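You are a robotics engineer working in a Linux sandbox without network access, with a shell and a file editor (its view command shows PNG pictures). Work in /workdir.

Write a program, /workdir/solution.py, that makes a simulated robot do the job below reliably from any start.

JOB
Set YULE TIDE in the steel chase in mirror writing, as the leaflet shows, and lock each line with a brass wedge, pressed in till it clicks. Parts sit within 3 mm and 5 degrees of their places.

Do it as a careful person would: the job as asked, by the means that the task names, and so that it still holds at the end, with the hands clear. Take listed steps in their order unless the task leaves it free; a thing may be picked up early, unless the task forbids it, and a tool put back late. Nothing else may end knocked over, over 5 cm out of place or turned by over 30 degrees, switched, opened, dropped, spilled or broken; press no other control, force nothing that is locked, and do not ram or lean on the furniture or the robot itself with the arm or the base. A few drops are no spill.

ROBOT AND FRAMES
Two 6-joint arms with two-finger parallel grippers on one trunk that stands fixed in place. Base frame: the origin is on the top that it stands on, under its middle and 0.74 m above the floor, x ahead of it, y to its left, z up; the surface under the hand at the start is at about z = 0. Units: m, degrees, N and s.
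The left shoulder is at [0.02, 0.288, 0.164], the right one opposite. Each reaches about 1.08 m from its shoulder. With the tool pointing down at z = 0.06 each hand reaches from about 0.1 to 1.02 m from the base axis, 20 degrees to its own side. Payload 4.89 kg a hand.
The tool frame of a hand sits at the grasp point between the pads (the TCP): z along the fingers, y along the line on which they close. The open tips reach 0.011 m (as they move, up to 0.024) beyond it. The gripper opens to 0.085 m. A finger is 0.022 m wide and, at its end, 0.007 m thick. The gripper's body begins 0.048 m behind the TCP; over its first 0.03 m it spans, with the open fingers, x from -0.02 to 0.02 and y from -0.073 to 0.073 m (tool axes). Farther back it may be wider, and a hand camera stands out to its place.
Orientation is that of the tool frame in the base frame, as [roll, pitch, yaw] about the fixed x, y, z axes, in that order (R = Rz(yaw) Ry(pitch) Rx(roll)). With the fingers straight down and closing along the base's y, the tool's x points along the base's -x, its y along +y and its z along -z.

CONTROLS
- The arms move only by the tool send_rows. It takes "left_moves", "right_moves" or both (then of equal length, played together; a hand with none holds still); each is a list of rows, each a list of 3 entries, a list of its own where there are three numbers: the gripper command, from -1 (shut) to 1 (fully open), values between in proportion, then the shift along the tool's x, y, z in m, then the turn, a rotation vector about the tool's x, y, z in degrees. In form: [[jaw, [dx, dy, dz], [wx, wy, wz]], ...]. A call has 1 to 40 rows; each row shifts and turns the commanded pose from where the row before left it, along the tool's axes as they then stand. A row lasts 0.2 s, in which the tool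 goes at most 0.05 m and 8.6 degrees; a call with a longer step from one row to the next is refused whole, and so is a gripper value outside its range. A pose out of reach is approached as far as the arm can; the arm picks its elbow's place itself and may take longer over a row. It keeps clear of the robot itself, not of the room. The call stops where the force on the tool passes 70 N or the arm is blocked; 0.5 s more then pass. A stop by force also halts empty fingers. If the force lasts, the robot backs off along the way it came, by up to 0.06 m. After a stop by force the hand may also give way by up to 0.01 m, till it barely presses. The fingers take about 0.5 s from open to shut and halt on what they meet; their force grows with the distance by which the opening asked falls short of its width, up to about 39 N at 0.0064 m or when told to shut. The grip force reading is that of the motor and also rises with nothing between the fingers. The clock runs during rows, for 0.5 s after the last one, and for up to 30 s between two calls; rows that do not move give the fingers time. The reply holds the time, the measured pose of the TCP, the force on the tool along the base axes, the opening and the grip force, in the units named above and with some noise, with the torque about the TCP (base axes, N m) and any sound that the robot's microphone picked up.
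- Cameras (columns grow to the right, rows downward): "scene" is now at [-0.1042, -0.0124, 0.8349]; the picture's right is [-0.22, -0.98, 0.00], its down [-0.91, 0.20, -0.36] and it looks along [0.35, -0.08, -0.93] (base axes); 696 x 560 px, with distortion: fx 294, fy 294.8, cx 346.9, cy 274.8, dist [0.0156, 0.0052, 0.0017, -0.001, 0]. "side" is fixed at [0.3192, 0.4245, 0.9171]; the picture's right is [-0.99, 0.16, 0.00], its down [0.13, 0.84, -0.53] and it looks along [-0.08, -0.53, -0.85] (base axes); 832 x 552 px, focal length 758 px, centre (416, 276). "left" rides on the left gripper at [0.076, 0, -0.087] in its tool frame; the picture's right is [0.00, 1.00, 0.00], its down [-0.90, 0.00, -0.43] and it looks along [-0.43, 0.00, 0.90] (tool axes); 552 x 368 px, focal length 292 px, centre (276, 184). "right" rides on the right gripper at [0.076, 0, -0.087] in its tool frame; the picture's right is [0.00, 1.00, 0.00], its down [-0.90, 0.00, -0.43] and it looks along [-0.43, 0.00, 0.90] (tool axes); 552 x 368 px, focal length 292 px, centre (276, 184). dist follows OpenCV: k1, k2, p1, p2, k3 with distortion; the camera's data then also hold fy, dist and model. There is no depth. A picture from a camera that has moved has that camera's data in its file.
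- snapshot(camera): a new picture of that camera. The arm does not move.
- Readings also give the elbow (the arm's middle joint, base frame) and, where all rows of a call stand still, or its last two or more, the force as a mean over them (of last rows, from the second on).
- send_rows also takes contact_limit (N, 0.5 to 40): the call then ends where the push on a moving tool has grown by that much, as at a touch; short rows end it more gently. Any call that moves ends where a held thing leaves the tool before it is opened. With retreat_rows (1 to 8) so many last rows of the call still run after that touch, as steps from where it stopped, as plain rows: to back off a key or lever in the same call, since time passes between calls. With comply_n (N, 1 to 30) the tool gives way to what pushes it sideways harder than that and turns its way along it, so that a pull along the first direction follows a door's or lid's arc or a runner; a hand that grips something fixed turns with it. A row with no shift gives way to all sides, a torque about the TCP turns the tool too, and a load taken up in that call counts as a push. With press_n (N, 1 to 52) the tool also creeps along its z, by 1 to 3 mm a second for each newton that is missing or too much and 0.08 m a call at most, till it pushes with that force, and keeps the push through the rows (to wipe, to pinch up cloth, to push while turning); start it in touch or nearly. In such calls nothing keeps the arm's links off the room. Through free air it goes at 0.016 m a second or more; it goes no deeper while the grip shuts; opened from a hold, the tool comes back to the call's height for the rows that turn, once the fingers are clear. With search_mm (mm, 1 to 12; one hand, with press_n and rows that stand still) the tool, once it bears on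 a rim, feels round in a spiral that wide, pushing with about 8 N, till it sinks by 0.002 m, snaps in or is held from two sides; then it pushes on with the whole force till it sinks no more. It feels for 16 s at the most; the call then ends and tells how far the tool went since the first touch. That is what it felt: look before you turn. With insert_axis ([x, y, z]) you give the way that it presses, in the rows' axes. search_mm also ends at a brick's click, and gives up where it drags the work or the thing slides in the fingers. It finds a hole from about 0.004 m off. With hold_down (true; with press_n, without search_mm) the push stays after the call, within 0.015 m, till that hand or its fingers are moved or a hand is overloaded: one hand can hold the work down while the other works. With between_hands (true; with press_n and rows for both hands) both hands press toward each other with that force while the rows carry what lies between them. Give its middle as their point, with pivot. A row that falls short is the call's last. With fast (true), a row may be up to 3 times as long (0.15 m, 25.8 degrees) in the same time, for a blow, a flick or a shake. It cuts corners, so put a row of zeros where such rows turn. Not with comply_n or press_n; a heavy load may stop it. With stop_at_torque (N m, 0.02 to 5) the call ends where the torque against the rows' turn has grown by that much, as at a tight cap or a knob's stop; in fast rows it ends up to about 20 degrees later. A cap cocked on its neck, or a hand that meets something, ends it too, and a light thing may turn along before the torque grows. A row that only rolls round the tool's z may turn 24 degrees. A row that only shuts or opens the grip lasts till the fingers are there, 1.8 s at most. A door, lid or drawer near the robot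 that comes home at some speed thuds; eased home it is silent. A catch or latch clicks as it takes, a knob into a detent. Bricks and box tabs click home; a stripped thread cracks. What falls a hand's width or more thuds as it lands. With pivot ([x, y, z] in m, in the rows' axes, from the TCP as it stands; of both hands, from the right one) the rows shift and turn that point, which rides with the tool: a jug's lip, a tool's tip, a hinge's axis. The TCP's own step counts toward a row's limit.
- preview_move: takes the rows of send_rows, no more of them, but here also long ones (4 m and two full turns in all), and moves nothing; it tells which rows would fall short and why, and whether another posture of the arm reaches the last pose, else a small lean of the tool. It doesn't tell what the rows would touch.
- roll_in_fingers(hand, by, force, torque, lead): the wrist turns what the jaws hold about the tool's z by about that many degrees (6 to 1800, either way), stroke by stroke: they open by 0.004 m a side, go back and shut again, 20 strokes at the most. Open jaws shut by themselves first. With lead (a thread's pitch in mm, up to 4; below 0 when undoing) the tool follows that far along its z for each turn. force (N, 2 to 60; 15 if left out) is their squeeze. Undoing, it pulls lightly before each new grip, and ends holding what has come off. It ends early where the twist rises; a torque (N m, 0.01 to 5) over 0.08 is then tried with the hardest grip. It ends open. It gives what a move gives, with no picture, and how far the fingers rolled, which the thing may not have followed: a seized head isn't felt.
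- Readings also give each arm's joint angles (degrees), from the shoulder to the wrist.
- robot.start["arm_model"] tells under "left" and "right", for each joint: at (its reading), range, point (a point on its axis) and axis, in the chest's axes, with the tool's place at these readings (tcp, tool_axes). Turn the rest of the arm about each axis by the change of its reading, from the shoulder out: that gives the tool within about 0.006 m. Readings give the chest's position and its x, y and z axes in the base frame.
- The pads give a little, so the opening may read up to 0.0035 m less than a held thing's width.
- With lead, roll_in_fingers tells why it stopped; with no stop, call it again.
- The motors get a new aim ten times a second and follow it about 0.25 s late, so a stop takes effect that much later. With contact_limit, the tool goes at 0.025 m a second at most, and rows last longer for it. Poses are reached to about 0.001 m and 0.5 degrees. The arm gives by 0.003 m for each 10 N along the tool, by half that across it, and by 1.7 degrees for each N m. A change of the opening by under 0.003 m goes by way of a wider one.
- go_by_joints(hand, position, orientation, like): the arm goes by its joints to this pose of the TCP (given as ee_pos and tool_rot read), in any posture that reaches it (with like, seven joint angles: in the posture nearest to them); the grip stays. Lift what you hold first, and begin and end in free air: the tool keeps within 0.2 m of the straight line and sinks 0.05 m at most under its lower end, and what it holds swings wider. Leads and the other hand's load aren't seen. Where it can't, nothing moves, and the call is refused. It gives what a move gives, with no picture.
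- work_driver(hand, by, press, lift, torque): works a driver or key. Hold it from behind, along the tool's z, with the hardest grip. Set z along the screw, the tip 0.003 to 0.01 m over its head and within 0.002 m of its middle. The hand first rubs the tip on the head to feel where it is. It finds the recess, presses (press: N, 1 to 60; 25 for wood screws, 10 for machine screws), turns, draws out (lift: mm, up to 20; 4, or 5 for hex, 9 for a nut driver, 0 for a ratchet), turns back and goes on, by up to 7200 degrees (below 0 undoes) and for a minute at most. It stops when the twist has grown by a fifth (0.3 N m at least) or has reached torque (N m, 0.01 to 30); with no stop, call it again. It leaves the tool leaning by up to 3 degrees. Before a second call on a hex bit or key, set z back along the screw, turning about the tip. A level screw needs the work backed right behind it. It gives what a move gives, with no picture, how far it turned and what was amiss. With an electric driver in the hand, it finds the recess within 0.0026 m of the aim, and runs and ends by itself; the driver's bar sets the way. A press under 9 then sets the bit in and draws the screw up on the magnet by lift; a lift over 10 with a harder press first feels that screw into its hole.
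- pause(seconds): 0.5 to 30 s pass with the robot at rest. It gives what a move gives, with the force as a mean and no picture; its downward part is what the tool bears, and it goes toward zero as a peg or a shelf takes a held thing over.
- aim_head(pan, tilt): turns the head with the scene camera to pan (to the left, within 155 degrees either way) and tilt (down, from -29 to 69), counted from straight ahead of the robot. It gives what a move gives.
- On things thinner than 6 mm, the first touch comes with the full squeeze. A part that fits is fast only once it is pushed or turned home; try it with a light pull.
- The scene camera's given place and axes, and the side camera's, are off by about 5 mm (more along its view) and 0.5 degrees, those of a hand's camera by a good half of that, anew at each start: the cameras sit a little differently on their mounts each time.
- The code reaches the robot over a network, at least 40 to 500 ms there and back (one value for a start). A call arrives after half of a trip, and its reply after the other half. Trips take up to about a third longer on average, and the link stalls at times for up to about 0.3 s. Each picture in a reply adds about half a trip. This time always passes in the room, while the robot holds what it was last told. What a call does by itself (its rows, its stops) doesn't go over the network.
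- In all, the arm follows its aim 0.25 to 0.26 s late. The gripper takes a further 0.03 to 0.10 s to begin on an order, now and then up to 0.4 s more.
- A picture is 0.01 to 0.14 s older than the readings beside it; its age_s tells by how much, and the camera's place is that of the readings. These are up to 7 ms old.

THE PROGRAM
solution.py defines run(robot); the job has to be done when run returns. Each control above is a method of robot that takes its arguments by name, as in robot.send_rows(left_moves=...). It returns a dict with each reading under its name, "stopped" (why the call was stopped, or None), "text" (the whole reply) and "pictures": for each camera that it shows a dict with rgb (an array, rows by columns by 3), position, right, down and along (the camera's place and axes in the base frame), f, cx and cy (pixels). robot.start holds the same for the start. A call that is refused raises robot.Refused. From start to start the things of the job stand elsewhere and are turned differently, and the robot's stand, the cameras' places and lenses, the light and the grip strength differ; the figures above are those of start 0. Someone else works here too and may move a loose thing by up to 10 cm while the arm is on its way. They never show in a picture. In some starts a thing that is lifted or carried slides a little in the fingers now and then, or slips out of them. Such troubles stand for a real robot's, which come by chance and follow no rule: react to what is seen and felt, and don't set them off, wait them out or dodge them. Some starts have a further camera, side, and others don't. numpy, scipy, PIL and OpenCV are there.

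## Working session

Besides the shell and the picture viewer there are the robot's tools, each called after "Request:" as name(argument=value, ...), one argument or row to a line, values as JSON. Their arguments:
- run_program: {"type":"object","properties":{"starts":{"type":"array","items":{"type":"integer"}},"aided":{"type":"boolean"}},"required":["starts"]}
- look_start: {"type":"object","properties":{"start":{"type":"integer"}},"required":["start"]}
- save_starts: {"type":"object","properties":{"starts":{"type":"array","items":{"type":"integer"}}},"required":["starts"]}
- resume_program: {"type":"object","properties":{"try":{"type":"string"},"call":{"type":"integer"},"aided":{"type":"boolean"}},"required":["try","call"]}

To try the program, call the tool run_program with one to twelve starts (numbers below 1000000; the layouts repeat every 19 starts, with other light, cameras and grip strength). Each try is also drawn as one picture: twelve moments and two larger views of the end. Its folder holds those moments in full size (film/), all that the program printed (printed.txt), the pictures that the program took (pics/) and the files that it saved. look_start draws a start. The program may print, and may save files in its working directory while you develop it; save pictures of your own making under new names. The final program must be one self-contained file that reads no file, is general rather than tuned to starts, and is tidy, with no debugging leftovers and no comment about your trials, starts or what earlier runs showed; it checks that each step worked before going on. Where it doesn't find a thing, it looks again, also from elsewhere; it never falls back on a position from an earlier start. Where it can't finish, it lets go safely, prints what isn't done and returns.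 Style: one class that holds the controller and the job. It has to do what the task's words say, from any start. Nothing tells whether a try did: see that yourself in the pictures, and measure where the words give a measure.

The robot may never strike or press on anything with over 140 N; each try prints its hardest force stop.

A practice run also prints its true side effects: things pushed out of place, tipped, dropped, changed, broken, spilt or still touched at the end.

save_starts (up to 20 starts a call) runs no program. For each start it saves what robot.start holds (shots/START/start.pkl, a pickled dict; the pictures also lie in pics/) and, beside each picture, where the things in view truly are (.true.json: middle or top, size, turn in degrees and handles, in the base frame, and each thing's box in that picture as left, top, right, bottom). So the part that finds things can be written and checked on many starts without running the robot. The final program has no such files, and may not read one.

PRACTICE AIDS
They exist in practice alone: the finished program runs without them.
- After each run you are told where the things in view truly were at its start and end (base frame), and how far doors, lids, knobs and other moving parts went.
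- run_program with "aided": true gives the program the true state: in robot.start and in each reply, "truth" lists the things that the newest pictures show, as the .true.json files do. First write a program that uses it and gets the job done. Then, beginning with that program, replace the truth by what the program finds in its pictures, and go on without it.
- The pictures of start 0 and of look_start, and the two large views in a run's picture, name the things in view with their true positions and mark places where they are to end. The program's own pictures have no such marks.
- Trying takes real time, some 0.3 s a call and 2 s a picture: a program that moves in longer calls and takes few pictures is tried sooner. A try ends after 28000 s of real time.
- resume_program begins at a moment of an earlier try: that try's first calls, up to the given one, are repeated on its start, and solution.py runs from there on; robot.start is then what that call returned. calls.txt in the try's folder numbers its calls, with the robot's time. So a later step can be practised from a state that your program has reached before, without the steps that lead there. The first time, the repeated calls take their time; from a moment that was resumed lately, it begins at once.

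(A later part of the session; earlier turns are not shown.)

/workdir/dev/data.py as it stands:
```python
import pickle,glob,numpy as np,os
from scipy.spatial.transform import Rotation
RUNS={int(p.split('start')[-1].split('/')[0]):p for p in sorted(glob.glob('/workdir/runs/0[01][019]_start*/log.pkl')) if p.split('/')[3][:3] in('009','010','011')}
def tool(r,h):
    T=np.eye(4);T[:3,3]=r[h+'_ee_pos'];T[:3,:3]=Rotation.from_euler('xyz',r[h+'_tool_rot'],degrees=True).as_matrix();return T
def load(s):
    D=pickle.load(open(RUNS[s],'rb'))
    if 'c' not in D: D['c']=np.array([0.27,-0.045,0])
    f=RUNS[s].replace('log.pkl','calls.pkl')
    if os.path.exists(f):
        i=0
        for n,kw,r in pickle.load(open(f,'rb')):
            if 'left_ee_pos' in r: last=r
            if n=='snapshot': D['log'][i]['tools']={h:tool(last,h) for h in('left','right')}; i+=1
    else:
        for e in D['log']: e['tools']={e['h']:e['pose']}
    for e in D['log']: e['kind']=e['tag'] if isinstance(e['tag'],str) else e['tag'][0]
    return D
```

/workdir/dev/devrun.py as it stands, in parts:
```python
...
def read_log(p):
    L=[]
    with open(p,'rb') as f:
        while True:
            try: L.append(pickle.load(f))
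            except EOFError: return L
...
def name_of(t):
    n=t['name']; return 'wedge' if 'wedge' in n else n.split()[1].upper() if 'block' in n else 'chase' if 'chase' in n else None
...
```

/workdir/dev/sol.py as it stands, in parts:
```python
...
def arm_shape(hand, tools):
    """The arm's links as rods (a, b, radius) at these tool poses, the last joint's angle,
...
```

Request:
run_program(
  starts=[0,2,3,4,5,6,7,8,11,13,16,18],
  aided=true,
)

```text
start 0: the program ran to its end; ended at 1448 s after 865 calls; force stops 0; side effects: none; picture: runs/014_start0/film.png
truly, at the start (base frame, m): letter y block middle [0.149, 0.223, 0.017], turned 54.0 degrees; letter u block middle [0.287, -0.31, 0.021], turned -177.0 degrees; letter l block middle [0.15, -0.062, 0.017], turned -93.0 degrees; letter e block middle [0.219, -0.287, 0.021], turned -126.0 degrees; letter t block middle [0.42, -0.107, 0.021], turned -5.0 degrees; letter i block middle [0.148, 0.035, 0.016], turned 47.0 degrees; letter d block middle [0.398, 0.088, 0.021], turned 54.0 degrees; letter e block middle [0.078, 0.111, 0.012], turned 127.0 degrees; brass wedge middle [0.239, -0.412, 0.01], turned -171.0 degrees; brass wedge middle [0.129, -0.197, 0.01], turned 91.0 degrees; type leaflet middle [0.578, 0.007, 0.133], turned -89.0 degrees; letter v block middle [0.4, -0.275, 0.021], turned -85.0 degrees; blue t-shirt middle [0.409, -0.459, 0.038]; grey shirt tray middle [0.405, -0.465, 0.025], turned -90.0 degrees; red t-shirt middle [0.4, 0.379, 0.039]; white shirt tray middle [0.405, 0.375, 0.025], turned -90.0 degrees
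truly, at the end (base frame, m): letter y block middle [0.304, -0.095, 0.024], turned -90.0 degrees; letter u block middle [0.304, -0.063, 0.024], turned -90.0 degrees; letter l block middle [0.304, -0.035, 0.024], turned -90.0 degrees; letter e block middle [0.304, -0.009, 0.024], turned -90.0 degrees; letter t block middle [0.236, -0.091, 0.024], turned -90.0 degrees; letter i block middle [0.236, -0.069, 0.024], turned -90.0 degrees; letter d block middle [0.236, -0.046, 0.024], turned -90.0 degrees; letter e block middle [0.236, -0.015, 0.024], turned -90.0 degrees; brass wedge middle [0.239, -0.412, 0.01], turned -171.0 degrees; brass wedge middle [0.304, 0.013, 0.022], turned 90.0 degrees; red t-shirt middle [0.4, 0.379, 0.039]; blue t-shirt middle [0.409, -0.459, 0.038]; white shirt tray middle [0.405, 0.375, 0.025], turned -90.0 degrees; grey shirt tray middle [0.405, -0.465, 0.025], turned -90.0 degrees; letter v block middle [0.4, -0.275, 0.021], turned -85.0 degrees; letter f block middle [0.32, -0.195, 0.021], turned -87.0 degrees
Setback: the Y slipped out of the fingers.
Setback: there is no way to take the wedge.
Setback: there is no way to take the wedge.
Setback: there is no way to take the wedge.
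Setback: there is no way to take the wedge.
Setback: there is no way to take the wedge.
Setback: there is no way to take the wedge.
Setback: there is no way to take the wedge.
Setback: there is no way to take the wedge.
Setback: there is no way to take the wedge.
Not set: wedge.
calls 865 clock 1447.6 real 1484 cpu 141

start 2: the program ran to its end; ended at 1380 s after 888 calls; force stops 0; side effects: none; picture: runs/014_start2/film.png
truly, at the start (base frame, m): letter y block middle [0.15, -0.042, 0.012], turned 95.0 degrees; letter u block middle [0.432, -0.06, 0.021], turned 52.0 degrees; letter l block middle [0.358, 0.266, 0.021], turned 96.0 degrees; letter e block middle [0.472, 0.179, 0.021], turned 84.0 degrees; letter t block middle [0.279, -0.264, 0.021], turned 66.0 degrees; letter i block middle [0.195, 0.176, 0.007], turned 21.0 degrees; letter d block middle [0.258, 0.305, 0.02], turned -166.0 degrees; letter e block middle [0.346, 0.193, 0.021], turned 2.0 degrees; brass wedge middle [0.486, -0.013, 0.019], turned 171.0 degrees; brass wedge middle [0.243, -0.187, 0.019], turned -110.0 degrees; type leaflet middle [0.625, 0.005, 0.133], turned -90.0 degrees; red t-shirt middle [0.45, 0.429, 0.039]; white shirt tray middle [0.455, 0.425, 0.025], turned -90.0 degrees; letter v block middle [0.45, -0.225, 0.021], turned -85.0 degrees; letter f block middle [0.37, -0.145, 0.021], turned -87.0 degrees; type project board middle [0.365, 0.005, 0.005], turned -90.0 degrees
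truly, at the end (base frame, m): letter y block middle [0.353, -0.045, 0.024], turned -90.0 degrees; letter u block middle [0.354, -0.013, 0.024], turned -90.0 degrees; letter l block middle [0.353, 0.014, 0.024], turned -90.0 degrees; letter e block middle [0.353, 0.04, 0.024], turned -90.0 degrees; letter t block middle [0.286, -0.041, 0.024], turned -90.0 degrees; letter i block middle [0.285, -0.02, 0.024], turned 90.0 degrees; letter d block middle [0.285, 0.004, 0.024], turned -90.0 degrees; letter e block middle [0.286, 0.035, 0.024], turned -90.0 degrees; brass wedge middle [0.353, 0.063, 0.022], turned 90.0 degrees; brass wedge middle [0.285, 0.057, 0.022], turned -90.0 degrees; red t-shirt middle [0.45, 0.429, 0.039]; blue t-shirt middle [0.459, -0.41, 0.038]; white shirt tray middle [0.455, 0.425, 0.025], turned -90.0 degrees; letter v block middle [0.45, -0.225, 0.021], turned -85.0 degrees; grey shirt tray middle [0.455, -0.415, 0.025], turned -90.0 degrees; letter f block middle [0.37, -0.145, 0.021], turned -87.0 degrees
Both lines are set and locked.
calls 888 clock 1380.3 real 1507 cpu 155

start 3: the program ran to its end; ended at 1099 s after 761 calls; force stops 0; side effects: none; picture: runs/014_start3/film.png
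truly, at the start (base frame, m): letter y block middle [0.206, 0.263, 0.018], turned 178.0 degrees; letter u block middle [0.467, -0.088, 0.021], turned 47.0 degrees; letter l block middle [0.294, 0.293, 0.021], turned -52.0 degrees; letter e block middle [0.482, 0.012, 0.021], turned 52.0 degrees; letter t block middle [0.183, -0.11, 0.012], turned 179.0 degrees; letter i block middle [0.202, 0.138, 0.017], turned -132.0 degrees; letter d block middle [0.411, 0.201, 0.021], turned -112.0 degrees; letter e block middle [0.559, 0.265, 0.012], turned -10.0 degrees; brass wedge middle [0.21, 0.02, 0.017], turned 94.0 degrees; brass wedge middle [0.269, -0.271, 0.019], turned -37.0 degrees; red t-shirt middle [0.45, 0.429, 0.039]; type leaflet middle [0.625, 0.005, 0.133], turned -90.0 degrees; white shirt tray middle [0.455, 0.425, 0.025], turned -90.0 degrees; type project board middle [0.365, 0.005, 0.005], turned -90.0 degrees; letter f block middle [0.37, -0.145, 0.021], turned -87.0 degrees; steel type chase middle [0.32, 0.005, 0.016], turned -90.0 degrees
truly, at the end (base frame, m): letter y block middle [0.354, -0.045, 0.024], turned -90.0 degrees; letter u block middle [0.354, -0.013, 0.024], turned -90.0 degrees; letter l block middle [0.354, 0.014, 0.024], turned -90.0 degrees; letter e block middle [0.354, 0.04, 0.024], turned -90.0 degrees; letter t block middle [0.286, -0.041, 0.024], turned -90.0 degrees; letter i block middle [0.286, -0.02, 0.024], turned -90.0 degrees; letter d block middle [0.286, 0.004, 0.024], turned -90.0 degrees; letter e block middle [0.286, 0.035, 0.024], turned -90.0 degrees; brass wedge middle [0.354, 0.062, 0.022], turned -90.0 degrees; brass wedge middle [0.286, 0.057, 0.022], turned 90.0 degrees; red t-shirt middle [0.45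, 0.429, 0.039]; blue t-shirt middle [0.459, -0.41, 0.038]; white shirt tray middle [0.455, 0.425, 0.025], turned -90.0 degrees; letter v block middle [0.45, -0.225, 0.021], turned -85.0 degrees; grey shirt tray middle [0.455, -0.415, 0.025], turned -90.0 degrees; letter f block middle [0.37, -0.145, 0.021], turned -87.0 degrees
Both lines are set and locked.
calls 761 clock 1099.2 real 1152 cpu 99

start 4: the program ran to its end; ended at 1828 s after 1075 calls; force stops 0; side effects: none; picture: runs/014_start4/film.png
truly, at the start (base frame, m): letter y block middle [0.244, 0.228, 0.021], turned -108.0 degrees; letter u block middle [0.161, -0.123, 0.021], turned -63.0 degrees; letter l block middle [0.116, -0.017, 0.021], turned -22.0 degrees; letter e block middle [0.374, 0.089, 0.021], turned -25.0 degrees; letter t block middle [0.094, -0.201, 0.012], turned 5.0 degrees; letter i block middle [0.107, 0.041, 0.018], turned 104.0 degrees; letter d block middle [0.422, 0.28, 0.019], turned 65.0 degrees; letter e block middle [0.356, 0.177, 0.021], turned -120.0 degrees; brass wedge middle [0.106, -0.105, 0.01], turned 3.0 degrees; brass wedge middle [0.325, -0.304, 0.008], turned -90.0 degrees; type leaflet middle [0.525, 0.005, 0.133], turned -90.0 degrees; red t-shirt middle [0.35, 0.429, 0.039]; white shirt tray middle [0.355, 0.425, 0.025], turned -90.0 degrees; letter v block middle [0.35, -0.225, 0.021], turned -85.0 degrees; letter f block middle [0.27, -0.145, 0.021], turned -87.0 degrees; letter p block middle [0.18, 0.155, 0.021], turned -96.0 degrees
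truly, at the end (base frame, m): letter y block middle [0.253, -0.045, 0.024], turned -90.0 degrees; letter u block middle [0.253, -0.013, 0.024], turned -90.0 degrees; letter l block middle [0.253, 0.014, 0.024], turned -90.0 degrees; letter e block middle [0.185, 0.035, 0.024], turned -90.0 degrees; letter t block middle [0.185, -0.041, 0.024], turned -90.0 degrees; letter i block middle [0.185, -0.02, 0.024], turned -90.0 degrees; letter d block middle [0.185, 0.004, 0.024], turned -90.0 degrees; letter e block middle [0.253, 0.04, 0.024], turned -90.0 degrees; brass wedge middle [0.253, 0.062, 0.022], turned -90.0 degrees; brass wedge middle [0.185, 0.057, 0.022], turned -91.0 degrees; red t-shirt middle [0.35, 0.429, 0.039]; blue t-shirt middle [0.358, -0.414, 0.038]; white shirt tray middle [0.355, 0.425, 0.025], turned -90.0 degrees; grey shirt tray middle [0.355, -0.42, 0.025], turned -90.0 degrees; letter v block middle [0.35, -0.225, 0.021], turned -85.0 degrees; letter f block middle [0.27, -0.145, 0.021], turned -87.0 degrees
Setback: the U slipped out of the fingers.
Setback: the fingers met something at the wedge.
Setback: the fingers met something at the wedge.
Setback: the wedge slipped out of the fingers.
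Both lines are set and locked.
calls 1075 clock 1827.5 real 1846 cpu 136

start 5: the program ran to its end; ended at 1138 s after 773 calls; force stops 0; side effects: none; picture: runs/014_start5/film.png
truly, at the start (base frame, m): letter y block middle [0.182, 0.126, 0.012], turned 82.0 degrees; letter u block middle [0.225, -0.187, 0.021], turned 73.0 degrees; letter l block middle [0.183, 0.177, 0.012], turned -61.0 degrees; letter e block middle [0.273, -0.271, 0.012], turned -116.0 degrees; letter t block middle [0.303, -0.066, 0.021], turned -99.0 degrees; letter i block middle [0.439, 0.063, 0.021], turned 17.0 degrees; letter d block middle [0.435, 0.146, 0.021], turned -98.0 degrees; letter e block middle [0.246, 0.374, 0.012], turned 54.0 degrees; brass wedge middle [0.496, -0.019, 0.019], turned -149.0 degrees; brass wedge middle [0.179, 0.004, 0.01], turned 104.0 degrees; type leaflet middle [0.625, 0.055, 0.133], turned -90.0 degrees; letter v block middle [0.45, -0.175, 0.021], turned -85.0 degrees; red t-shirt middle [0.45, 0.479, 0.039]; letter f block middle [0.37, -0.095, 0.021], turned -87.0 degrees; white shirt tray middle [0.455, 0.475, 0.025], turned -90.0 degrees; blue t-shirt middle [0.459, -0.36, 0.038]
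truly, at the end (base frame, m): letter y block middle [0.354, 0.005, 0.024], turned -90.0 degrees; letter u block middle [0.354, 0.037, 0.024], turned -90.0 degrees; letter l block middle [0.354, 0.064, 0.024], turned -90.0 degrees; letter e block middle [0.286, 0.085, 0.024], turned -90.0 degrees; letter t block middle [0.286, 0.009, 0.024], turned -90.0 degrees; letter i block middle [0.286, 0.03, 0.024], turned 90.0 degrees; letter d block middle [0.286, 0.054, 0.024], turned -90.0 degrees; letter e block middle [0.354, 0.09, 0.024], turned -90.0 degrees; brass wedge middle [0.286, 0.107, 0.022], turned 91.0 degrees; brass wedge middle [0.354, 0.112, 0.022], turned 90.0 degrees; red t-shirt middle [0.45, 0.479, 0.039]; blue t-shirt middle [0.459, -0.36, 0.038]; white shirt tray middle [0.455, 0.475, 0.025], turned -90.0 degrees; grey shirt tray middle [0.455, -0.365, 0.025], turned -90.0 degrees; letter v block middle [0.45, -0.175, 0.021], turned -85.0 degrees; letter p block middle [0.28, 0.205, 0.021], turned -96.0 degrees
Setback: the fingers missed the D.
Both lines are set and locked.
calls 773 clock 1138.3 real 1234 cpu 102

start 6: the program ran to its end; ended at 1126 s after 751 calls; force stops 0; side effects: none; picture: runs/014_start6/film.png
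truly, at the start (base frame, m): letter y block middle [0.503, 0.332, 0.021], turned -175.0 degrees; letter u block middle [0.126, -0.081, 0.012], turned -29.0 degrees; letter l block middle [0.182, 0.132, 0.012], turned -20.0 degrees; letter e block middle [0.488, 0.058, 0.021], turned -153.0 degrees; letter t block middle [0.126, -0.153, 0.012], turned -101.0 degrees; letter i block middle [0.216, 0.032, 0.021], turned -175.0 degrees; letter d block middle [0.455, 0.213, 0.021], turned -82.0 degrees; letter e block middle [0.462, 0.269, 0.021], turned -2.0 degrees; brass wedge middle [0.427, 0.064, 0.019], turned 102.0 degrees; brass wedge middle [0.335, -0.171, 0.019], turned -73.0 degrees; type leaflet middle [0.625, 0.055, 0.133], turned -90.0 degrees; letter v block middle [0.45, -0.175, 0.021], turned -85.0 degrees; letter f block middle [0.37, -0.095, 0.021], turned -87.0 degrees; type project board middle [0.365, 0.055, 0.005], turned -90.0 degrees; red t-shirt middle [0.45, 0.479, 0.039]; steel type chase middle [0.32, 0.055, 0.016], turned -90.0 degrees
truly, at the end (base frame, m): letter y block middle [0.354, 0.005, 0.024], turned -90.0 degrees; letter u block middle [0.354, 0.037, 0.024], turned -90.0 degrees; letter l block middle [0.354, 0.065, 0.024], turned -90.0 degrees; letter e block middle [0.286, 0.085, 0.024], turned -90.0 degrees; letter t block middle [0.286, 0.009, 0.024], turned -90.0 degrees; letter i block middle [0.286, 0.031, 0.024], turned 90.0 degrees; letter d block middle [0.286, 0.054, 0.024], turned -90.0 degrees; letter e block middle [0.354, 0.09, 0.024], turned -89.0 degrees; brass wedge middle [0.354, 0.113, 0.022], turned -90.0 degrees; brass wedge middle [0.286, 0.108, 0.022], turned -90.0 degrees; blue t-shirt middle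 [0.459, -0.36, 0.038]; red t-shirt middle [0.45, 0.479, 0.039]; grey shirt tray middle [0.455, -0.365, 0.025], turned -90.0 degrees; white shirt tray middle [0.455, 0.475, 0.025], turned -90.0 degrees; letter v block middle [0.45, -0.175, 0.021], turned -85.0 degrees; letter f block middle [0.37, -0.095, 0.021], turned -87.0 degrees
Both lines are set and locked.
calls 751 clock 1125.8 real 1136 cpu 64

start 7: the program ran to its end; ended at 3555 s after 2581 calls; force stops 0; side effects: none; picture: runs/014_start7/film.png
truly, at the start (base frame, m): letter y block middle [0.268, 0.208, 0.021], turned 87.0 degrees; letter u block middle [0.275, -0.369, 0.012], turned 157.0 degrees; letter l block middle [0.203, 0.029, 0.018], turned -48.0 degrees; letter e block middle [0.496, 0.025, 0.021], turned -170.0 degrees; letter t block middle [0.189, 0.162, 0.015], turned 138.0 degrees; letter i block middle [0.332, 0.214, 0.021], turned 95.0 degrees; letter d block middle [0.424, 0.184, 0.021], turned 2.0 degrees; letter e block middle [0.188, 0.262, 0.014], turned -143.0 degrees; brass wedge middle [0.352, -0.258, 0.019], turned 55.0 degrees; brass wedge middle [0.184, -0.1, 0.01], turned 164.0 degrees; type leaflet middle [0.633, -0.007, 0.133], turned -90.0 degrees; red t-shirt middle [0.45, 0.429, 0.039]; white shirt tray middle [0.455, 0.425, 0.025], turned -90.0 degrees; letter v block middle [0.45, -0.225, 0.021], turned -85.0 degrees; letter f block middle [0.37, -0.145, 0.021], turned -87.0 degrees; type project board middle [0.365, 0.005, 0.005], turned -90.0 degrees
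truly, at the end (base frame, m): letter y block middle [0.351, -0.014, 0.029], turned -72.0 degrees; letter u block middle [0.275, -0.369, 0.012], turned 157.0 degrees; letter l block middle [0.203, 0.029, 0.018], turned -48.0 degrees; letter e block middle [0.496, 0.025, 0.021], turned -170.0 degrees; letter t block middle [0.189, 0.162, 0.015], turned 138.0 degrees; letter i block middle [0.332, 0.214, 0.021], turned 95.0 degrees; letter d block middle [0.424, 0.184, 0.021], turned 2.0 degrees; letter e block middle [0.188, 0.262, 0.014], turned -143.0 degrees; brass wedge middle [0.352, -0.258, 0.019], turned 55.0 degrees; brass wedge middle [0.184, -0.1, 0.01], turned 164.0 degrees; red t-shirt middle [0.45, 0.429, 0.039]; blue t-shirt middle [0.459, -0.41, 0.038]; white shirt tray middle [0.455, 0.425, 0.025], turned -90.0 degrees; grey shirt tray middle [0.455, -0.415, 0.025], turned -90.0 degrees; letter v block middle [0.45, -0.225, 0.021], turned -85.0 degrees; letter f block middle [0.37, -0.145, 0.021], turned -87.0 degrees
Setback: the fingers missed the Y.
Setback: the Y slipped out of the fingers.
Setback: no Y is to be seen.
Setback: no Y is to be seen.
Setback: no Y is to be seen.
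Setback: no Y is to be seen.
Setback: no Y is to be seen.
Setback: no Y is to be seen.
Setback: no Y is to be seen.
Setback: no Y is to be seen.
Not set: Y, U, L, E, wedge, T, I, D, E, wedge.
calls 2581 clock 3555.2 real 3855 cpu 776

start 8: the program ran to its end; ended at 1226 s after 788 calls; force stops 0; side effects: none; picture: runs/014_start8/film.png
truly, at the start (base frame, m): letter y block middle [0.434, -0.05, 0.021], turned -83.0 degrees; letter u block middle [0.24, -0.314, 0.021], turned -159.0 degrees; letter l block middle [0.197, -0.167, 0.012], turned -166.0 degrees; letter e block middle [0.428, -0.225, 0.021], turned 173.0 degrees; letter t block middle [0.207, 0.053, 0.018], turned -98.0 degrees; letter i block middle [0.468, 0.143, 0.021], turned 159.0 degrees; letter d block middle [0.203, 0.151, 0.018], turned -30.0 degrees; letter e block middle [0.392, 0.146, 0.021], turned 79.0 degrees; brass wedge middle [0.444, -0.13, 0.019], turned -26.0 degrees; brass wedge middle [0.217, -0.409, 0.008], turned 83.0 degrees; type leaflet middle [0.625, -0.095, 0.133], turned -90.0 degrees; letter v block middle [0.45, -0.325, 0.021], turned -85.0 degrees; letter f block middle [0.37, -0.245, 0.021], turned -87.0 degrees; red t-shirt middle [0.45, 0.329, 0.039]; blue t-shirt middle [0.459, -0.51, 0.038]; white shirt tray middle [0.455, 0.325, 0.025], turned -90.0 degrees
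truly, at the end (base frame, m): letter y block middle [0.351, -0.145, 0.024], turned -91.0 degrees; letter u block middle [0.351, -0.114, 0.024], turned -91.0 degrees; letter l block middle [0.351, -0.086, 0.024], turned -91.0 degrees; letter e block middle [0.284, -0.065, 0.024], turned -91.0 degrees; letter t block middle [0.283, -0.141, 0.024], turned -91.0 degrees; letter i block middle [0.283, -0.12, 0.024], turned -91.0 degrees; letter d block middle [0.284, -0.096, 0.024], turned -91.0 degrees; letter e block middle [0.352, -0.061, 0.024], turned -91.0 degrees; brass wedge middle [0.284, -0.043, 0.022], turned -90.0 degrees; brass wedge middle [0.352, -0.038, 0.022], turned 89.0 degrees; red t-shirt middle [0.45, 0.329, 0.039]; blue t-shirt middle [0.459, -0.51, 0.038]; white shirt tray middle [0.455, 0.325, 0.025], turned -90.0 degrees; grey shirt tray middle [0.455, -0.515, 0.025], turned -90.0 degrees; letter v block middle [0.45, -0.325, 0.021], turned -85.0 degrees; letter f block middle [0.37, -0.245, 0.021], turned -87.0 degrees
Both lines are set and locked.
calls 788 clock 1225.5 real 1286 cpu 92

start 11: the program ran to its end; ended at 1044 s after 699 calls; force stops 0; side effects: none; picture: runs/014_start11/film.png
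truly, at the start (base frame, m): letter y block middle [0.394, 0.053, 0.021], turned 22.0 degrees; letter u block middle [0.197, -0.36, 0.017], turned -141.0 degrees; letter l block middle [0.373, 0.2, 0.021], turned 162.0 degrees; letter e block middle [0.135, -0.136, 0.012], turned -114.0 degrees; letter t block middle [0.421, -0.041, 0.021], turned 148.0 degrees; letter i block middle [0.453, 0.23, 0.021], turned 34.0 degrees; letter d block middle [0.32, 0.078, 0.021], turned -108.0 degrees; letter e block middle [0.238, 0.246, 0.021], turned 120.0 degrees; brass wedge middle [0.249, -0.206, 0.019], turned 21.0 degrees; brass wedge middle [0.129, -0.263, 0.01], turned -137.0 degrees; type leaflet middle [0.575, -0.045, 0.133], turned -90.0 degrees; red t-shirt middle [0.4, 0.379, 0.039]; white shirt tray middle [0.405, 0.375, 0.025], turned -90.0 degrees; letter v block middle [0.4, -0.275, 0.021], turned -85.0 degrees; letter f block middle [0.32, -0.195, 0.021], turned -87.0 degrees; blue t-shirt middle [0.409, -0.46, 0.038]
truly, at the end (base frame, m): letter y block middle [0.304, -0.095, 0.024], turned -90.0 degrees; letter u block middle [0.304, -0.064, 0.024], turned -90.0 degrees; letter l block middle [0.304, -0.036, 0.024], turned -90.0 degrees; letter e block middle [0.304, -0.011, 0.024], turned -90.0 degrees; letter t block middle [0.236, -0.091, 0.024], turned -90.0 degrees; letter i block middle [0.236, -0.07, 0.024], turned -90.0 degrees; letter d block middle [0.236, -0.046, 0.024], turned -90.0 degrees; letter e block middle [0.236, -0.015, 0.024], turned -90.0 degrees; brass wedge middle [0.236, 0.007, 0.022], turned 90.0 degrees; brass wedge middle [0.304, 0.012, 0.022], turned -90.0 degrees; blue t-shirt middle [0.409, -0.46, 0.038]; red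 t-shirt middle [0.4, 0.379, 0.039]; grey shirt tray middle [0.405, -0.465, 0.025], turned -90.0 degrees; white shirt tray middle [0.405, 0.375, 0.025], turned -90.0 degrees; letter v block middle [0.4, -0.275, 0.021], turned -85.0 degrees; letter f block middle [0.32, -0.195, 0.021], turned -87.0 degrees
Both lines are set and locked.
calls 699 clock 1044.1 real 1144 cpu 81

start 13: the program ran to its end; ended at 1199 s after 733 calls; force stops 0; side effects: none; picture: runs/014_start13/film.png
truly, at the start (base frame, m): letter y block middle [0.276, 0.236, 0.012], turned 98.0 degrees; letter u block middle [0.463, -0.274, 0.021], turned 88.0 degrees; letter l block middle [0.429, -0.105, 0.021], turned 32.0 degrees; letter e block middle [0.445, -0.185, 0.021], turned 45.0 degrees; letter t block middle [0.207, -0.226, 0.018], turned 171.0 degrees; letter i block middle [0.483, 0.108, 0.021], turned 74.0 degrees; letter d block middle [0.179, -0.007, 0.012], turned -15.0 degrees; letter e block middle [0.456, -0.01, 0.021], turned 173.0 degrees; brass wedge middle [0.195, -0.161, 0.008], turned -173.0 degrees; brass wedge middle [0.282, -0.222, 0.019], turned -85.0 degrees; type leaflet middle [0.625, -0.095, 0.133], turned -90.0 degrees; blue t-shirt middle [0.459, -0.51, 0.038]; red t-shirt middle [0.45, 0.329, 0.039]; grey shirt tray middle [0.455, -0.515, 0.025], turned -90.0 degrees; white shirt tray middle [0.455, 0.325, 0.025], turned -90.0 degrees; letter v block middle [0.45, -0.325, 0.021], turned -85.0 degrees
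truly, at the end (base frame, m): letter y block middle [0.354, -0.145, 0.024], turned -90.0 degrees; letter u block middle [0.354, -0.113, 0.024], turned -90.0 degrees; letter l block middle [0.354, -0.086, 0.024], turned -90.0 degrees; letter e block middle [0.354, -0.06, 0.024], turned -90.0 degrees; letter t block middle [0.286, -0.141, 0.024], turned -90.0 degrees; letter i block middle [0.286, -0.12, 0.024], turned -90.0 degrees; letter d block middle [0.286, -0.096, 0.024], turned -90.0 degrees; letter e block middle [0.286, -0.065, 0.024], turned -90.0 degrees; brass wedge middle [0.286, -0.043, 0.022], turned -90.0 degrees; brass wedge middle [0.354, -0.038, 0.022], turned -90.0 degrees; red t-shirt middle [0.45, 0.329, 0.039]; blue t-shirt middle [0.459, -0.51, 0.038]; white shirt tray middle [0.455, 0.325, 0.025], turned -90.0 degrees; grey shirt tray middle [0.455, -0.515, 0.025], turned -90.0 degrees; letter v block middle [0.45, -0.325, 0.021], turned -85.0 degrees; letter f block middle [0.37, -0.245, 0.021], turned -87.0 degrees
Both lines are set and locked.
calls 733 clock 1198.8 real 1214 cpu 76

start 16: the program ran to its end; ended at 4935 s after 3396 calls; force stops 0; side effects: none; picture: runs/014_start16/film.png
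truly, at the start (base frame, m): letter y block middle [0.335, 0.251, 0.021], turned -114.0 degrees; letter u block middle [0.289, -0.274, 0.021], turned -95.0 degrees; letter l block middle [0.166, 0.258, 0.021], turned -174.0 degrees; letter e block middle [0.277, -0.206, 0.021], turned 95.0 degrees; letter t block middle [0.088, 0.017, 0.012], turned -29.0 degrees; letter i block middle [0.414, 0.057, 0.021], turned 73.0 degrees; letter d block middle [0.232, 0.317, 0.017], turned 49.0 degrees; letter e block middle [0.136, 0.117, 0.012], turned -9.0 degrees; brass wedge middle [0.142, -0.076, 0.01], turned 17.0 degrees; brass wedge middle [0.146, -0.136, 0.008], turned 3.0 degrees; red t-shirt middle [0.4, 0.429, 0.039]; white shirt tray middle [0.405, 0.425, 0.025], turned -90.0 degrees; type leaflet middle [0.58, -0.019, 0.133], turned -90.0 degrees; type project board middle [0.315, 0.005, 0.005], turned -90.0 degrees; steel type chase middle [0.27, 0.005, 0.016], turned -90.0 degrees; letter p block middle [0.23, 0.155, 0.021], turned -96.0 degrees
truly, at the end (base frame, m): letter y block middle [0.304, -0.045, 0.024], turned -90.0 degrees; letter u block middle [0.304, -0.013, 0.024], turned -90.0 degrees; letter l block middle [0.304, 0.014, 0.024], turned -90.0 degrees; letter e block middle [0.304, 0.04, 0.024], turned -90.0 degrees; letter t block middle [0.236, -0.041, 0.024], turned -90.0 degrees; letter i block middle [0.236, -0.015, 0.024], turned -90.0 degrees; letter d block middle [0.232, 0.317, 0.017], turned 49.0 degrees; letter e block middle [0.136, 0.117, 0.012], turned -9.0 degrees; brass wedge middle [0.304, 0.063, 0.022], turned 90.0 degrees; brass wedge middle [0.146, -0.136, 0.008], turned 3.0 degrees; red t-shirt middle [0.4, 0.429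, 0.039]; blue t-shirt middle [0.409, -0.41, 0.038]; white shirt tray middle [0.405, 0.425, 0.025], turned -90.0 degrees; grey shirt tray middle [0.405, -0.415, 0.025], turned -90.0 degrees; letter v block middle [0.4, -0.225, 0.021], turned -85.0 degrees; letter f block middle [0.32, -0.145, 0.021], turned -87.0 degrees
Setback: the fingers missed the T.
Setback: no I is to be seen.
Setback: no I is to be seen.
Setback: no I is to be seen.
Setback: no I is to be seen.
Setback: no I is to be seen.
Setback: no I is to be seen.
Setback: no I is to be seen.
Setback: no I is to be seen.
Setback: no I is to be seen.
Not set: I, D, E, wedge.
calls 3396 clock 4934.6 real 4843 cpu 681

start 18: the program ran to its end; ended at 4162 s after 2651 calls; force stops 0; side effects: none; picture: runs/014_start18/film.png
truly, at the start (base frame, m): letter y block middle [0.434, -0.072, 0.021], turned 117.0 degrees; letter u block middle [0.094, -0.284, 0.012], turned 12.0 degrees; letter l block middle [0.135, 0.121, 0.012], turned -118.0 degrees; letter e block middle [0.403, -0.181, 0.021], turned 176.0 degrees; letter t block middle [0.211, -0.398, 0.018], turned -66.0 degrees; letter i block middle [0.255, 0.121, 0.021], turned -59.0 degrees; letter d block middle [0.309, 0.033, 0.021], turned 176.0 degrees; letter e block middle [0.414, 0.175, 0.021], turned -141.0 degrees; brass wedge middle [0.21, -0.296, 0.019], turned 27.0 degrees; brass wedge middle [0.131, -0.105, 0.01], turned -89.0 degrees; type leaflet middle [0.575, -0.095, 0.133], turned -90.0 degrees; blue t-shirt middle [0.409, -0.509, 0.038]; grey shirt tray middle [0.405, -0.515, 0.025], turned -90.0 degrees; type project board middle [0.315, -0.095, 0.005], turned -90.0 degrees; steel type chase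 middle [0.27, -0.095, 0.016], turned -90.0 degrees; letter p block middle [0.23, 0.055, 0.021], turned -96.0 degrees
truly, at the end (base frame, m): letter y block middle [0.304, -0.142, 0.028], turned -90.0 degrees; letter u block middle [0.094, -0.284, 0.012], turned 12.0 degrees; letter l block middle [0.135, 0.121, 0.012], turned -118.0 degrees; letter e block middle [0.403, -0.181, 0.021], turned 176.0 degrees; letter i block middle [0.255, 0.121, 0.021], turned -59.0 degrees; letter d block middle [0.309, 0.033, 0.021], turned 176.0 degrees; letter e block middle [0.414, 0.175, 0.021], turned -141.0 degrees; brass wedge middle [0.21, -0.296, 0.019], turned 27.0 degrees; brass wedge middle [0.131, -0.105, 0.01], turned -89.0 degrees; red t-shirt middle [0.4, 0.329, 0.039]; blue t-shirt middle [0.409, -0.509, 0.038]; white shirt tray middle [0.405, 0.325, 0.025], turned -90.0 degrees; grey shirt tray middle [0.405, -0.515, 0.025], turned -90.0 degrees; letter v block middle [0.4, -0.325, 0.021], turned -85.0 degrees; letter f block middle [0.32, -0.245, 0.021], turned -87.0 degrees; letter p block middle [0.23, 0.055, 0.021], turned -96.0 degrees
Setback: the Y slipped out of the fingers.
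Setback: no Y is to be seen.
Setback: no Y is to be seen.
Setback: no Y is to be seen.
Setback: no Y is to be seen.
Setback: no Y is to be seen.
Setback: no Y is to be seen.
Setback: no Y is to be seen.
Setback: no Y is to be seen.
Setback: no Y is to be seen.
Not set: Y, U, L, E, wedge, T, I, D, E, wedge.
calls 2651 clock 4161.9 real 4149 cpu 716
```

```bash
cd /workdir/runs; grep -h -c . 014*/trace.txt | tr '\n' ' '; echo; grep -E "SLID|SETBACK|heard: (pop|thud|cl)|leant|stopped:" 014*/trace.txt | grep -v "is to be seen\|no way to take\|it sank and" | sed 's/014_start//; s/trace.txt://' | cut -c1-170
```

```text
128 130 135 164 80 155 152 165 114 141 73 162 
0/[165] stopped: stopped in row 10 (left hand): the held thing left the tool; the commanded pose is now the measured one
0/[165] SETBACK the Y slipped out of the fingers
0/[483]     SLID E [-1.2  0.3  2.3] tilt 1 vs 0 yaw -90.0
11/[382]     SLID wedge [-1.2 -0.1  0.2] tilt 3 vs 0 yaw -31.0
13/[161]     SLID Y [ 2.3  0.3 -2.3] tilt 3 vs 0 yaw 89.0
13/[281]     SLID L [-0.2  0.  -0.7] tilt 5 vs 0 yaw -90.0
13/[421]     SLID T [ 1.6  0.5 -1.9] tilt 1 vs 0 yaw -180.0
13/[638]     SLID wedge [-1.4 -0.2 -1.1] tilt 86 vs 90 yaw 118.0
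16/[372]     SLID wedge [ 0.1 -0.3 -1.4] tilt 3 vs 0 yaw 90.0
16/[417] SETBACK the fingers missed the T
18/[164] stopped: stopped in row 30 (right hand): the held thing left the tool; the commanded pose is now the measured one
18/[164] SETBACK the Y slipped out of the fingers
2/[645] text: the left forearm leant on something, up to 60 N
2/[646] text: the left forearm leant on something, up to 61 N
2/[647] text: the left forearm leant on something, up to 28 N
3/[147] text: the left forearm leant on something, up to 49 N
3/[383]     SLID wedge [-0.7 -0.8 -1.6] tilt 1 vs 0 yaw -90.0
4/[204] stopped: stopped in row 3 (right hand): the held thing left the tool; the commanded pose is now the measured one
4/[204] SETBACK the U slipped out of the fingers
4/[422]     SLID E [-2.1  0.1 -0.3] tilt 0 vs 0 yaw -90.0
4/[471]     SLID wedge [ 0.8  0.4 -0.3] tilt 6 vs 0 yaw -90.0
4/[602]     SLID I [ 0.6  0.2 -2.4] tilt 2 vs 0 yaw 60.0
4/[780] SETBACK the fingers met something at the wedge
4/[813] SETBACK the fingers met something at the wedge
4/[852]     SLID wedge [ 0.4 -0.2 -1.5] tilt 83 vs 90 yaw -27.0
4/[889] SETBACK the wedge slipped out of the fingers
5/[198]     SLID U [ 1.2 -0.3 -2. ] tilt 1 vs 0 yaw -90.0
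5/[534] SETBACK the fingers missed the D
6/[262]     SLID U [ 2.2 -0.6 -0.3] tilt 1 vs 0 yaw -90.0
7/[140] SETBACK the fingers missed the Y
7/[268] stopped: stopped in row 24 (left hand): the held thing left the tool; the commanded pose is now the measured one
7/[268] SETBACK the Y slipped out of the fingers
8/[253]     SLID U [-1.4  0.6 -1. ] tilt 0 vs 0 yaw 150.0
```

```bash
cd /workdir/dev; cat > t27.py <<'E'
from lib import *
from devrun import read_log
L=read_log(sys.argv[1]+'/calls.pkl')
for n in range(int(sys.argv[2]),int(sys.argv[3])+1):
    m,k,r=L[n]
    if m in('send_rows','pause'):
        h='left' if 'left_moves' in k else 'right' if 'right_moves' in k else h
        print(n,m,len(k.get(h+'_moves',[])),{a:b for a,b in k.items() if 'moves' not in a},h,r[h+'_ee_pos'],r[h+'_tool_rot'],'w',r[h+'_gripper_width'],r[h+'_wrist_force'],(r[h+'_joint angles'],r[h+'_elbow']) if len(sys.argv)>4 else '',str(r['stopped'] or '')[:60])
    elif m=='snapshot': print(n,m)
E
python t27.py ../runs/014_start2 641 649 j; grep -B3 -A3 "leant" ../runs/014_start2/trace.txt; python t27.py ../runs/014_start3 143 150 j;  grep -B3 -A3 "leant" ../runs/014_start3/trace.txt
```

```text
641 send_rows 9 {'contact_limit': 4} left [0.4036, 0.2406, 0.0627] [-179.5, -59.9, 29.2] w 0.0563 [0.9, 0.2, 1.0] ([36.0, 33.7, 0.0, 149.2, 218.2, 142.1, -132.2], [0.247, 0.2741, 0.5174]) 
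642 send_rows 3 {'contact_limit': 4} left [0.4028, 0.2393, 0.0617] [-179.5, -59.9, 29.2] w 0.0563 [0.5, -0.1, -0.5] ([36.3, 33.9, 0.0, 149.1, 218.0, 142.3, -131.8], [0.2496, 0.2746, 0.5173]) 
643 send_rows 3 {'contact_limit': 4} left [0.4029, 0.2396, 0.0626] [-179.5, -59.9, 29.2] w 0.0563 [-0.4, 0.0, -1.1] ([36.3, 33.6, 0.0, 149.2, 217.8, 142.3, -131.8], [0.2467, 0.274, 0.5179]) 
644 send_rows 3 {'contact_limit': 4} left [0.4015, 0.2404, 0.0615] [-179.5, -59.9, 29.2] w 0.0563 [-0.2, 0.3, -0.1] ([36.3, 33.9, 0.0, 149.3, 218.2, 142.3, -131.8], [0.2453, 0.274, 0.5181]) 
645 send_rows 14 {'contact_limit': 4} left [0.4024, 0.2378, 0.0358] [179.0, -60.4, 30.5] w 0.0563 [-0.4, -0.5, -0.4] ([36.6, 41.2, 0.0, 148.1, 224.9, 142.5, -131.5], [0.28, 0.2462, 0.4853]) 
646 send_rows 1 {} left [0.4023, 0.2388, 0.0347] [179.9, -60.2, 29.6] w 0.042 [1.1, -0.2, 1.5] ([36.5, 41.3, 0.0, 148.2, 225.0, 142.4, -131.9], [0.2785, 0.2473, 0.4847]) 
647 send_rows 3 {} left [0.4024, 0.2397, 0.1025] [180.0, -60.1, 29.5] w 0.042 [0.2, 0.0, 0.9] ([36.3, 23.3, 0.0, 149.8, 208.5, 142.3, -132.0], [0.1911, 0.3139, 0.5518]) 
648 send_rows 1 {} left [0.4027, 0.2396, 0.1102] [180.0, -60.1, 29.5] w 0.042 [-0.6, 0.3, -0.9] ([36.3, 21.3, 0.0, 149.7, 206.6, 142.2, -132.1], [0.1803, 0.3234, 0.5591]) 
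[635]   identify 5 I t90 q0.76 sure [0.416 0.247 0.016] {} | true I t90 err [0.8 0.3 0. ] dyaw 14.5
[635]   way I left c15.3 shift lean60 ax1 sp14
[640]     pick_up I q0.57 d [ 0.   0.1 -0.3] [0.1 0.  0. ] 
[645] text: the left forearm leant on something, up to 60 N
[646] text: the left forearm leant on something, up to 61 N
[647] text: the left forearm leant on something, up to 28 N
[656] LAID I [0.45 0.21 0.02] t0 lean30
[666]   identify 2 I t0 q0.85 sure [0.452 0.211 0.02 ] {} | true I t0 err [ 1.1 -0.  -0.5] dyaw -0.7
[666]   way I left c1.4 SET lean0 ax1 sp14
143 send_rows 29 {} left [0.4402, 0.1011, 0.1052] [179.9, -59.8, 0.0] w 0.0421 [-0.7, -0.7, -0.7] ([40.0, 29.6, 0.0, 140.8, 223.2, 123.7, -157.1], [0.216, 0.2782, 0.5334]) 
144 pause 0 {'seconds': 0.5} left [0.4402, 0.1013, 0.105] [179.7, -59.8, 0.2] w 0.0421 [0.0, -1.2, 0.0] ([40.0, 29.6, 0.0, 140.8, 223.2, 123.7, -157.0], [0.216, 0.2782, 0.5334]) 
145 snapshot
146 send_rows 11 {'contact_limit': 4} left [0.4389, 0.1029, 0.05] [179.7, -59.8, 0.2] w 0.0421 [0.5, 0.4, 0.1] ([39.9, 41.1, 0.0, 139.8, 233.8, 123.6, -157.0], [0.2704, 0.2339, 0.4817]) 
147 send_rows 19 {'contact_limit': 3} left [0.4398, 0.1017, 0.0418] [179.7, -59.8, 0.2] w 0.0421 [0.4, -0.3, 0.1] ([40.0, 42.8, 0.0, 139.3, 234.9, 123.6, -157.0], [0.2769, 0.2297, 0.4749]) stopped in row 13 (left hand): the arm was blocked (forearm 
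148 send_rows 1 {} left [0.4398, 0.1017, 0.0418] [179.7, -59.8, 0.2] w 0.0533 [0.1, -0.5, 0.6] ([40.0, 42.8, 0.0, 139.3, 234.9, 123.6, -157.0], [0.2769, 0.2297, 0.4749]) 
149 send_rows 3 {} left [0.4405, 0.1016, 0.1117] [179.8, -59.8, 0.2] w 0.0533 [0.4, -0.2, -0.1] ([39.9, 28.1, 0.0, 140.9, 221.8, 123.6, -157.1], [0.208, 0.2846, 0.5373]) 
150 send_rows 1 {} left [0.4407, 0.1016, 0.1117] [179.7, -59.8, 0.2] w 0.0851 [1.2, -0.4, -0.1] ([39.9, 28.2, 0.0, 140.9, 221.8, 123.6, -157.1], [0.208, 0.2846, 0.5373]) 
[129]   identify 3 Y t28 q0.88 sure [0.205 0.263 0.017] {} | true Y t28 err [-1.  -0.2 -1.4] dyaw 0.4
[129]   way Y left c11.4 shift lean32 ax1 sp14
[134]     pick_up Y q0.84 d [0.1 0.  0. ] [-0.  -0.   0.1] 
[147] text: the left forearm leant on something, up to 49 N
[149] LAID Y [0.45  0.102 0.02 ] t0 lean60
[159]   identify 2 Y t0 q0.96 sure [0.448 0.102 0.02 ] {} | true Y t0 err [ 0.2 -0.5 -0.5] dyaw 0.1
[159]   way Y left c0.5 SET lean0 ax1 sp14
```

```bash
cd /workdir/dev; cat > t28.py <<'E'
from lib import *
from devrun import read_log
from data import tool
for s,n in((2,645),(3,147)):
    L=read_log(f'../runs/014_start{s}/calls.pkl'); T=tool(L[n][2],'left'); print(L[n][2]['stopped'])
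    for k,(a,b,r) in arm_shape('left',T)[0].items(): print(k,a.round(3),b.round(3),r)
    tr=[r for m,k,r in L[:n] if m=='snapshot'][-1]['truth']; print([(name_of(t),t['centre']) for t in tr if name_of(t)])
E
python t28.py; ls ../runs/014_start3/film; cat ../runs/014_start3/printed.txt
```

```text
None
base [0.06 0.42 0.  ] [0.06  0.42  0.164] 0.065
shoulder [0.06  0.42  0.164] [-0.034  0.293  0.164] 0.06
upper arm [-0.022  0.309  0.164] [0.202 0.142 0.484] 0.05
elbow [0.202 0.142 0.484] [0.284 0.253 0.484] 0.058
forearm [0.284 0.253 0.484] [0.234 0.291 0.097] 0.04
wrist [0.243 0.303 0.097] [0.154 0.183 0.097] 0.042
neck [0.154 0.183 0.097] [0.219 0.135 0.155] 0.042
hand [0.204 0.126 0.165] [0.402 0.238 0.036] 0.045
[('Y', [0.353, -0.045, 0.024]), ('U', [0.354, -0.013, 0.024]), ('L', [0.353, 0.014, 0.024]), ('E', [0.353, 0.04, 0.024]), ('T', [0.286, -0.041, 0.024]), ('I', [0.415, 0.247, 0.016]), ('D', [0.258, 0.305, 0.019]), ('E', [0.346, 0.193, 0.021]), ('wedge', [0.354, 0.063, 0.022]), ('wedge', [0.243, -0.187, 0.019]), ('P', [0.28, 0.155, 0.021]), ('chase', [0.32, 0.005, 0.016])]
stopped in row 13 (left hand): the arm was blocked (forearm on something outside); the commanded pose is now the measured one
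base [0.06 0.42 0.  ] [0.06  0.42  0.164] 0.065
shoulder [0.06  0.42  0.164] [-0.041  0.299  0.164] 0.06
upper arm [-0.029  0.314  0.164] [0.193 0.129 0.476] 0.05
elbow [0.193 0.129 0.476] [0.282 0.234 0.476] 0.058
forearm [0.282 0.234 0.476] [0.27  0.244 0.084] 0.04
wrist [0.28  0.255 0.084] [0.184 0.141 0.084] 0.042
neck [0.184 0.141 0.084] [0.231 0.102 0.164] 0.042
hand [0.213 0.102 0.174] [0.44  0.102 0.042] 0.045
[('Y', [0.449, 0.101, 0.09]), ('U', [0.467, -0.088, 0.021]), ('L', [0.294, 0.293, 0.021]), ('E', [0.482, 0.012, 0.021]), ('T', [0.183, -0.11, 0.012]), ('I', [0.202, 0.138, 0.017]), ('D', [0.411, 0.201, 0.021]), ('E', [0.559, 0.265, 0.012]), ('wedge', [0.21, 0.02, 0.017]), ('wedge', [0.269, -0.271, 0.019]), ('chase', [0.32, 0.005, 0.016]), ('P', [0.28, 0.155, 0.021]), ('F', [0.37, -0.145, 0.021])]
00_0s.png
01_38s.png
02_74s.png
03_111s.png
04_188s.png
05_258s.png
06_397s.png
07_549s.png
08_719s.png
09_840s.png
10_984s.png
11_1099s.png
Both lines are set and locked.
calls 761 clock 1099.2 real 1152 cpu 99
```

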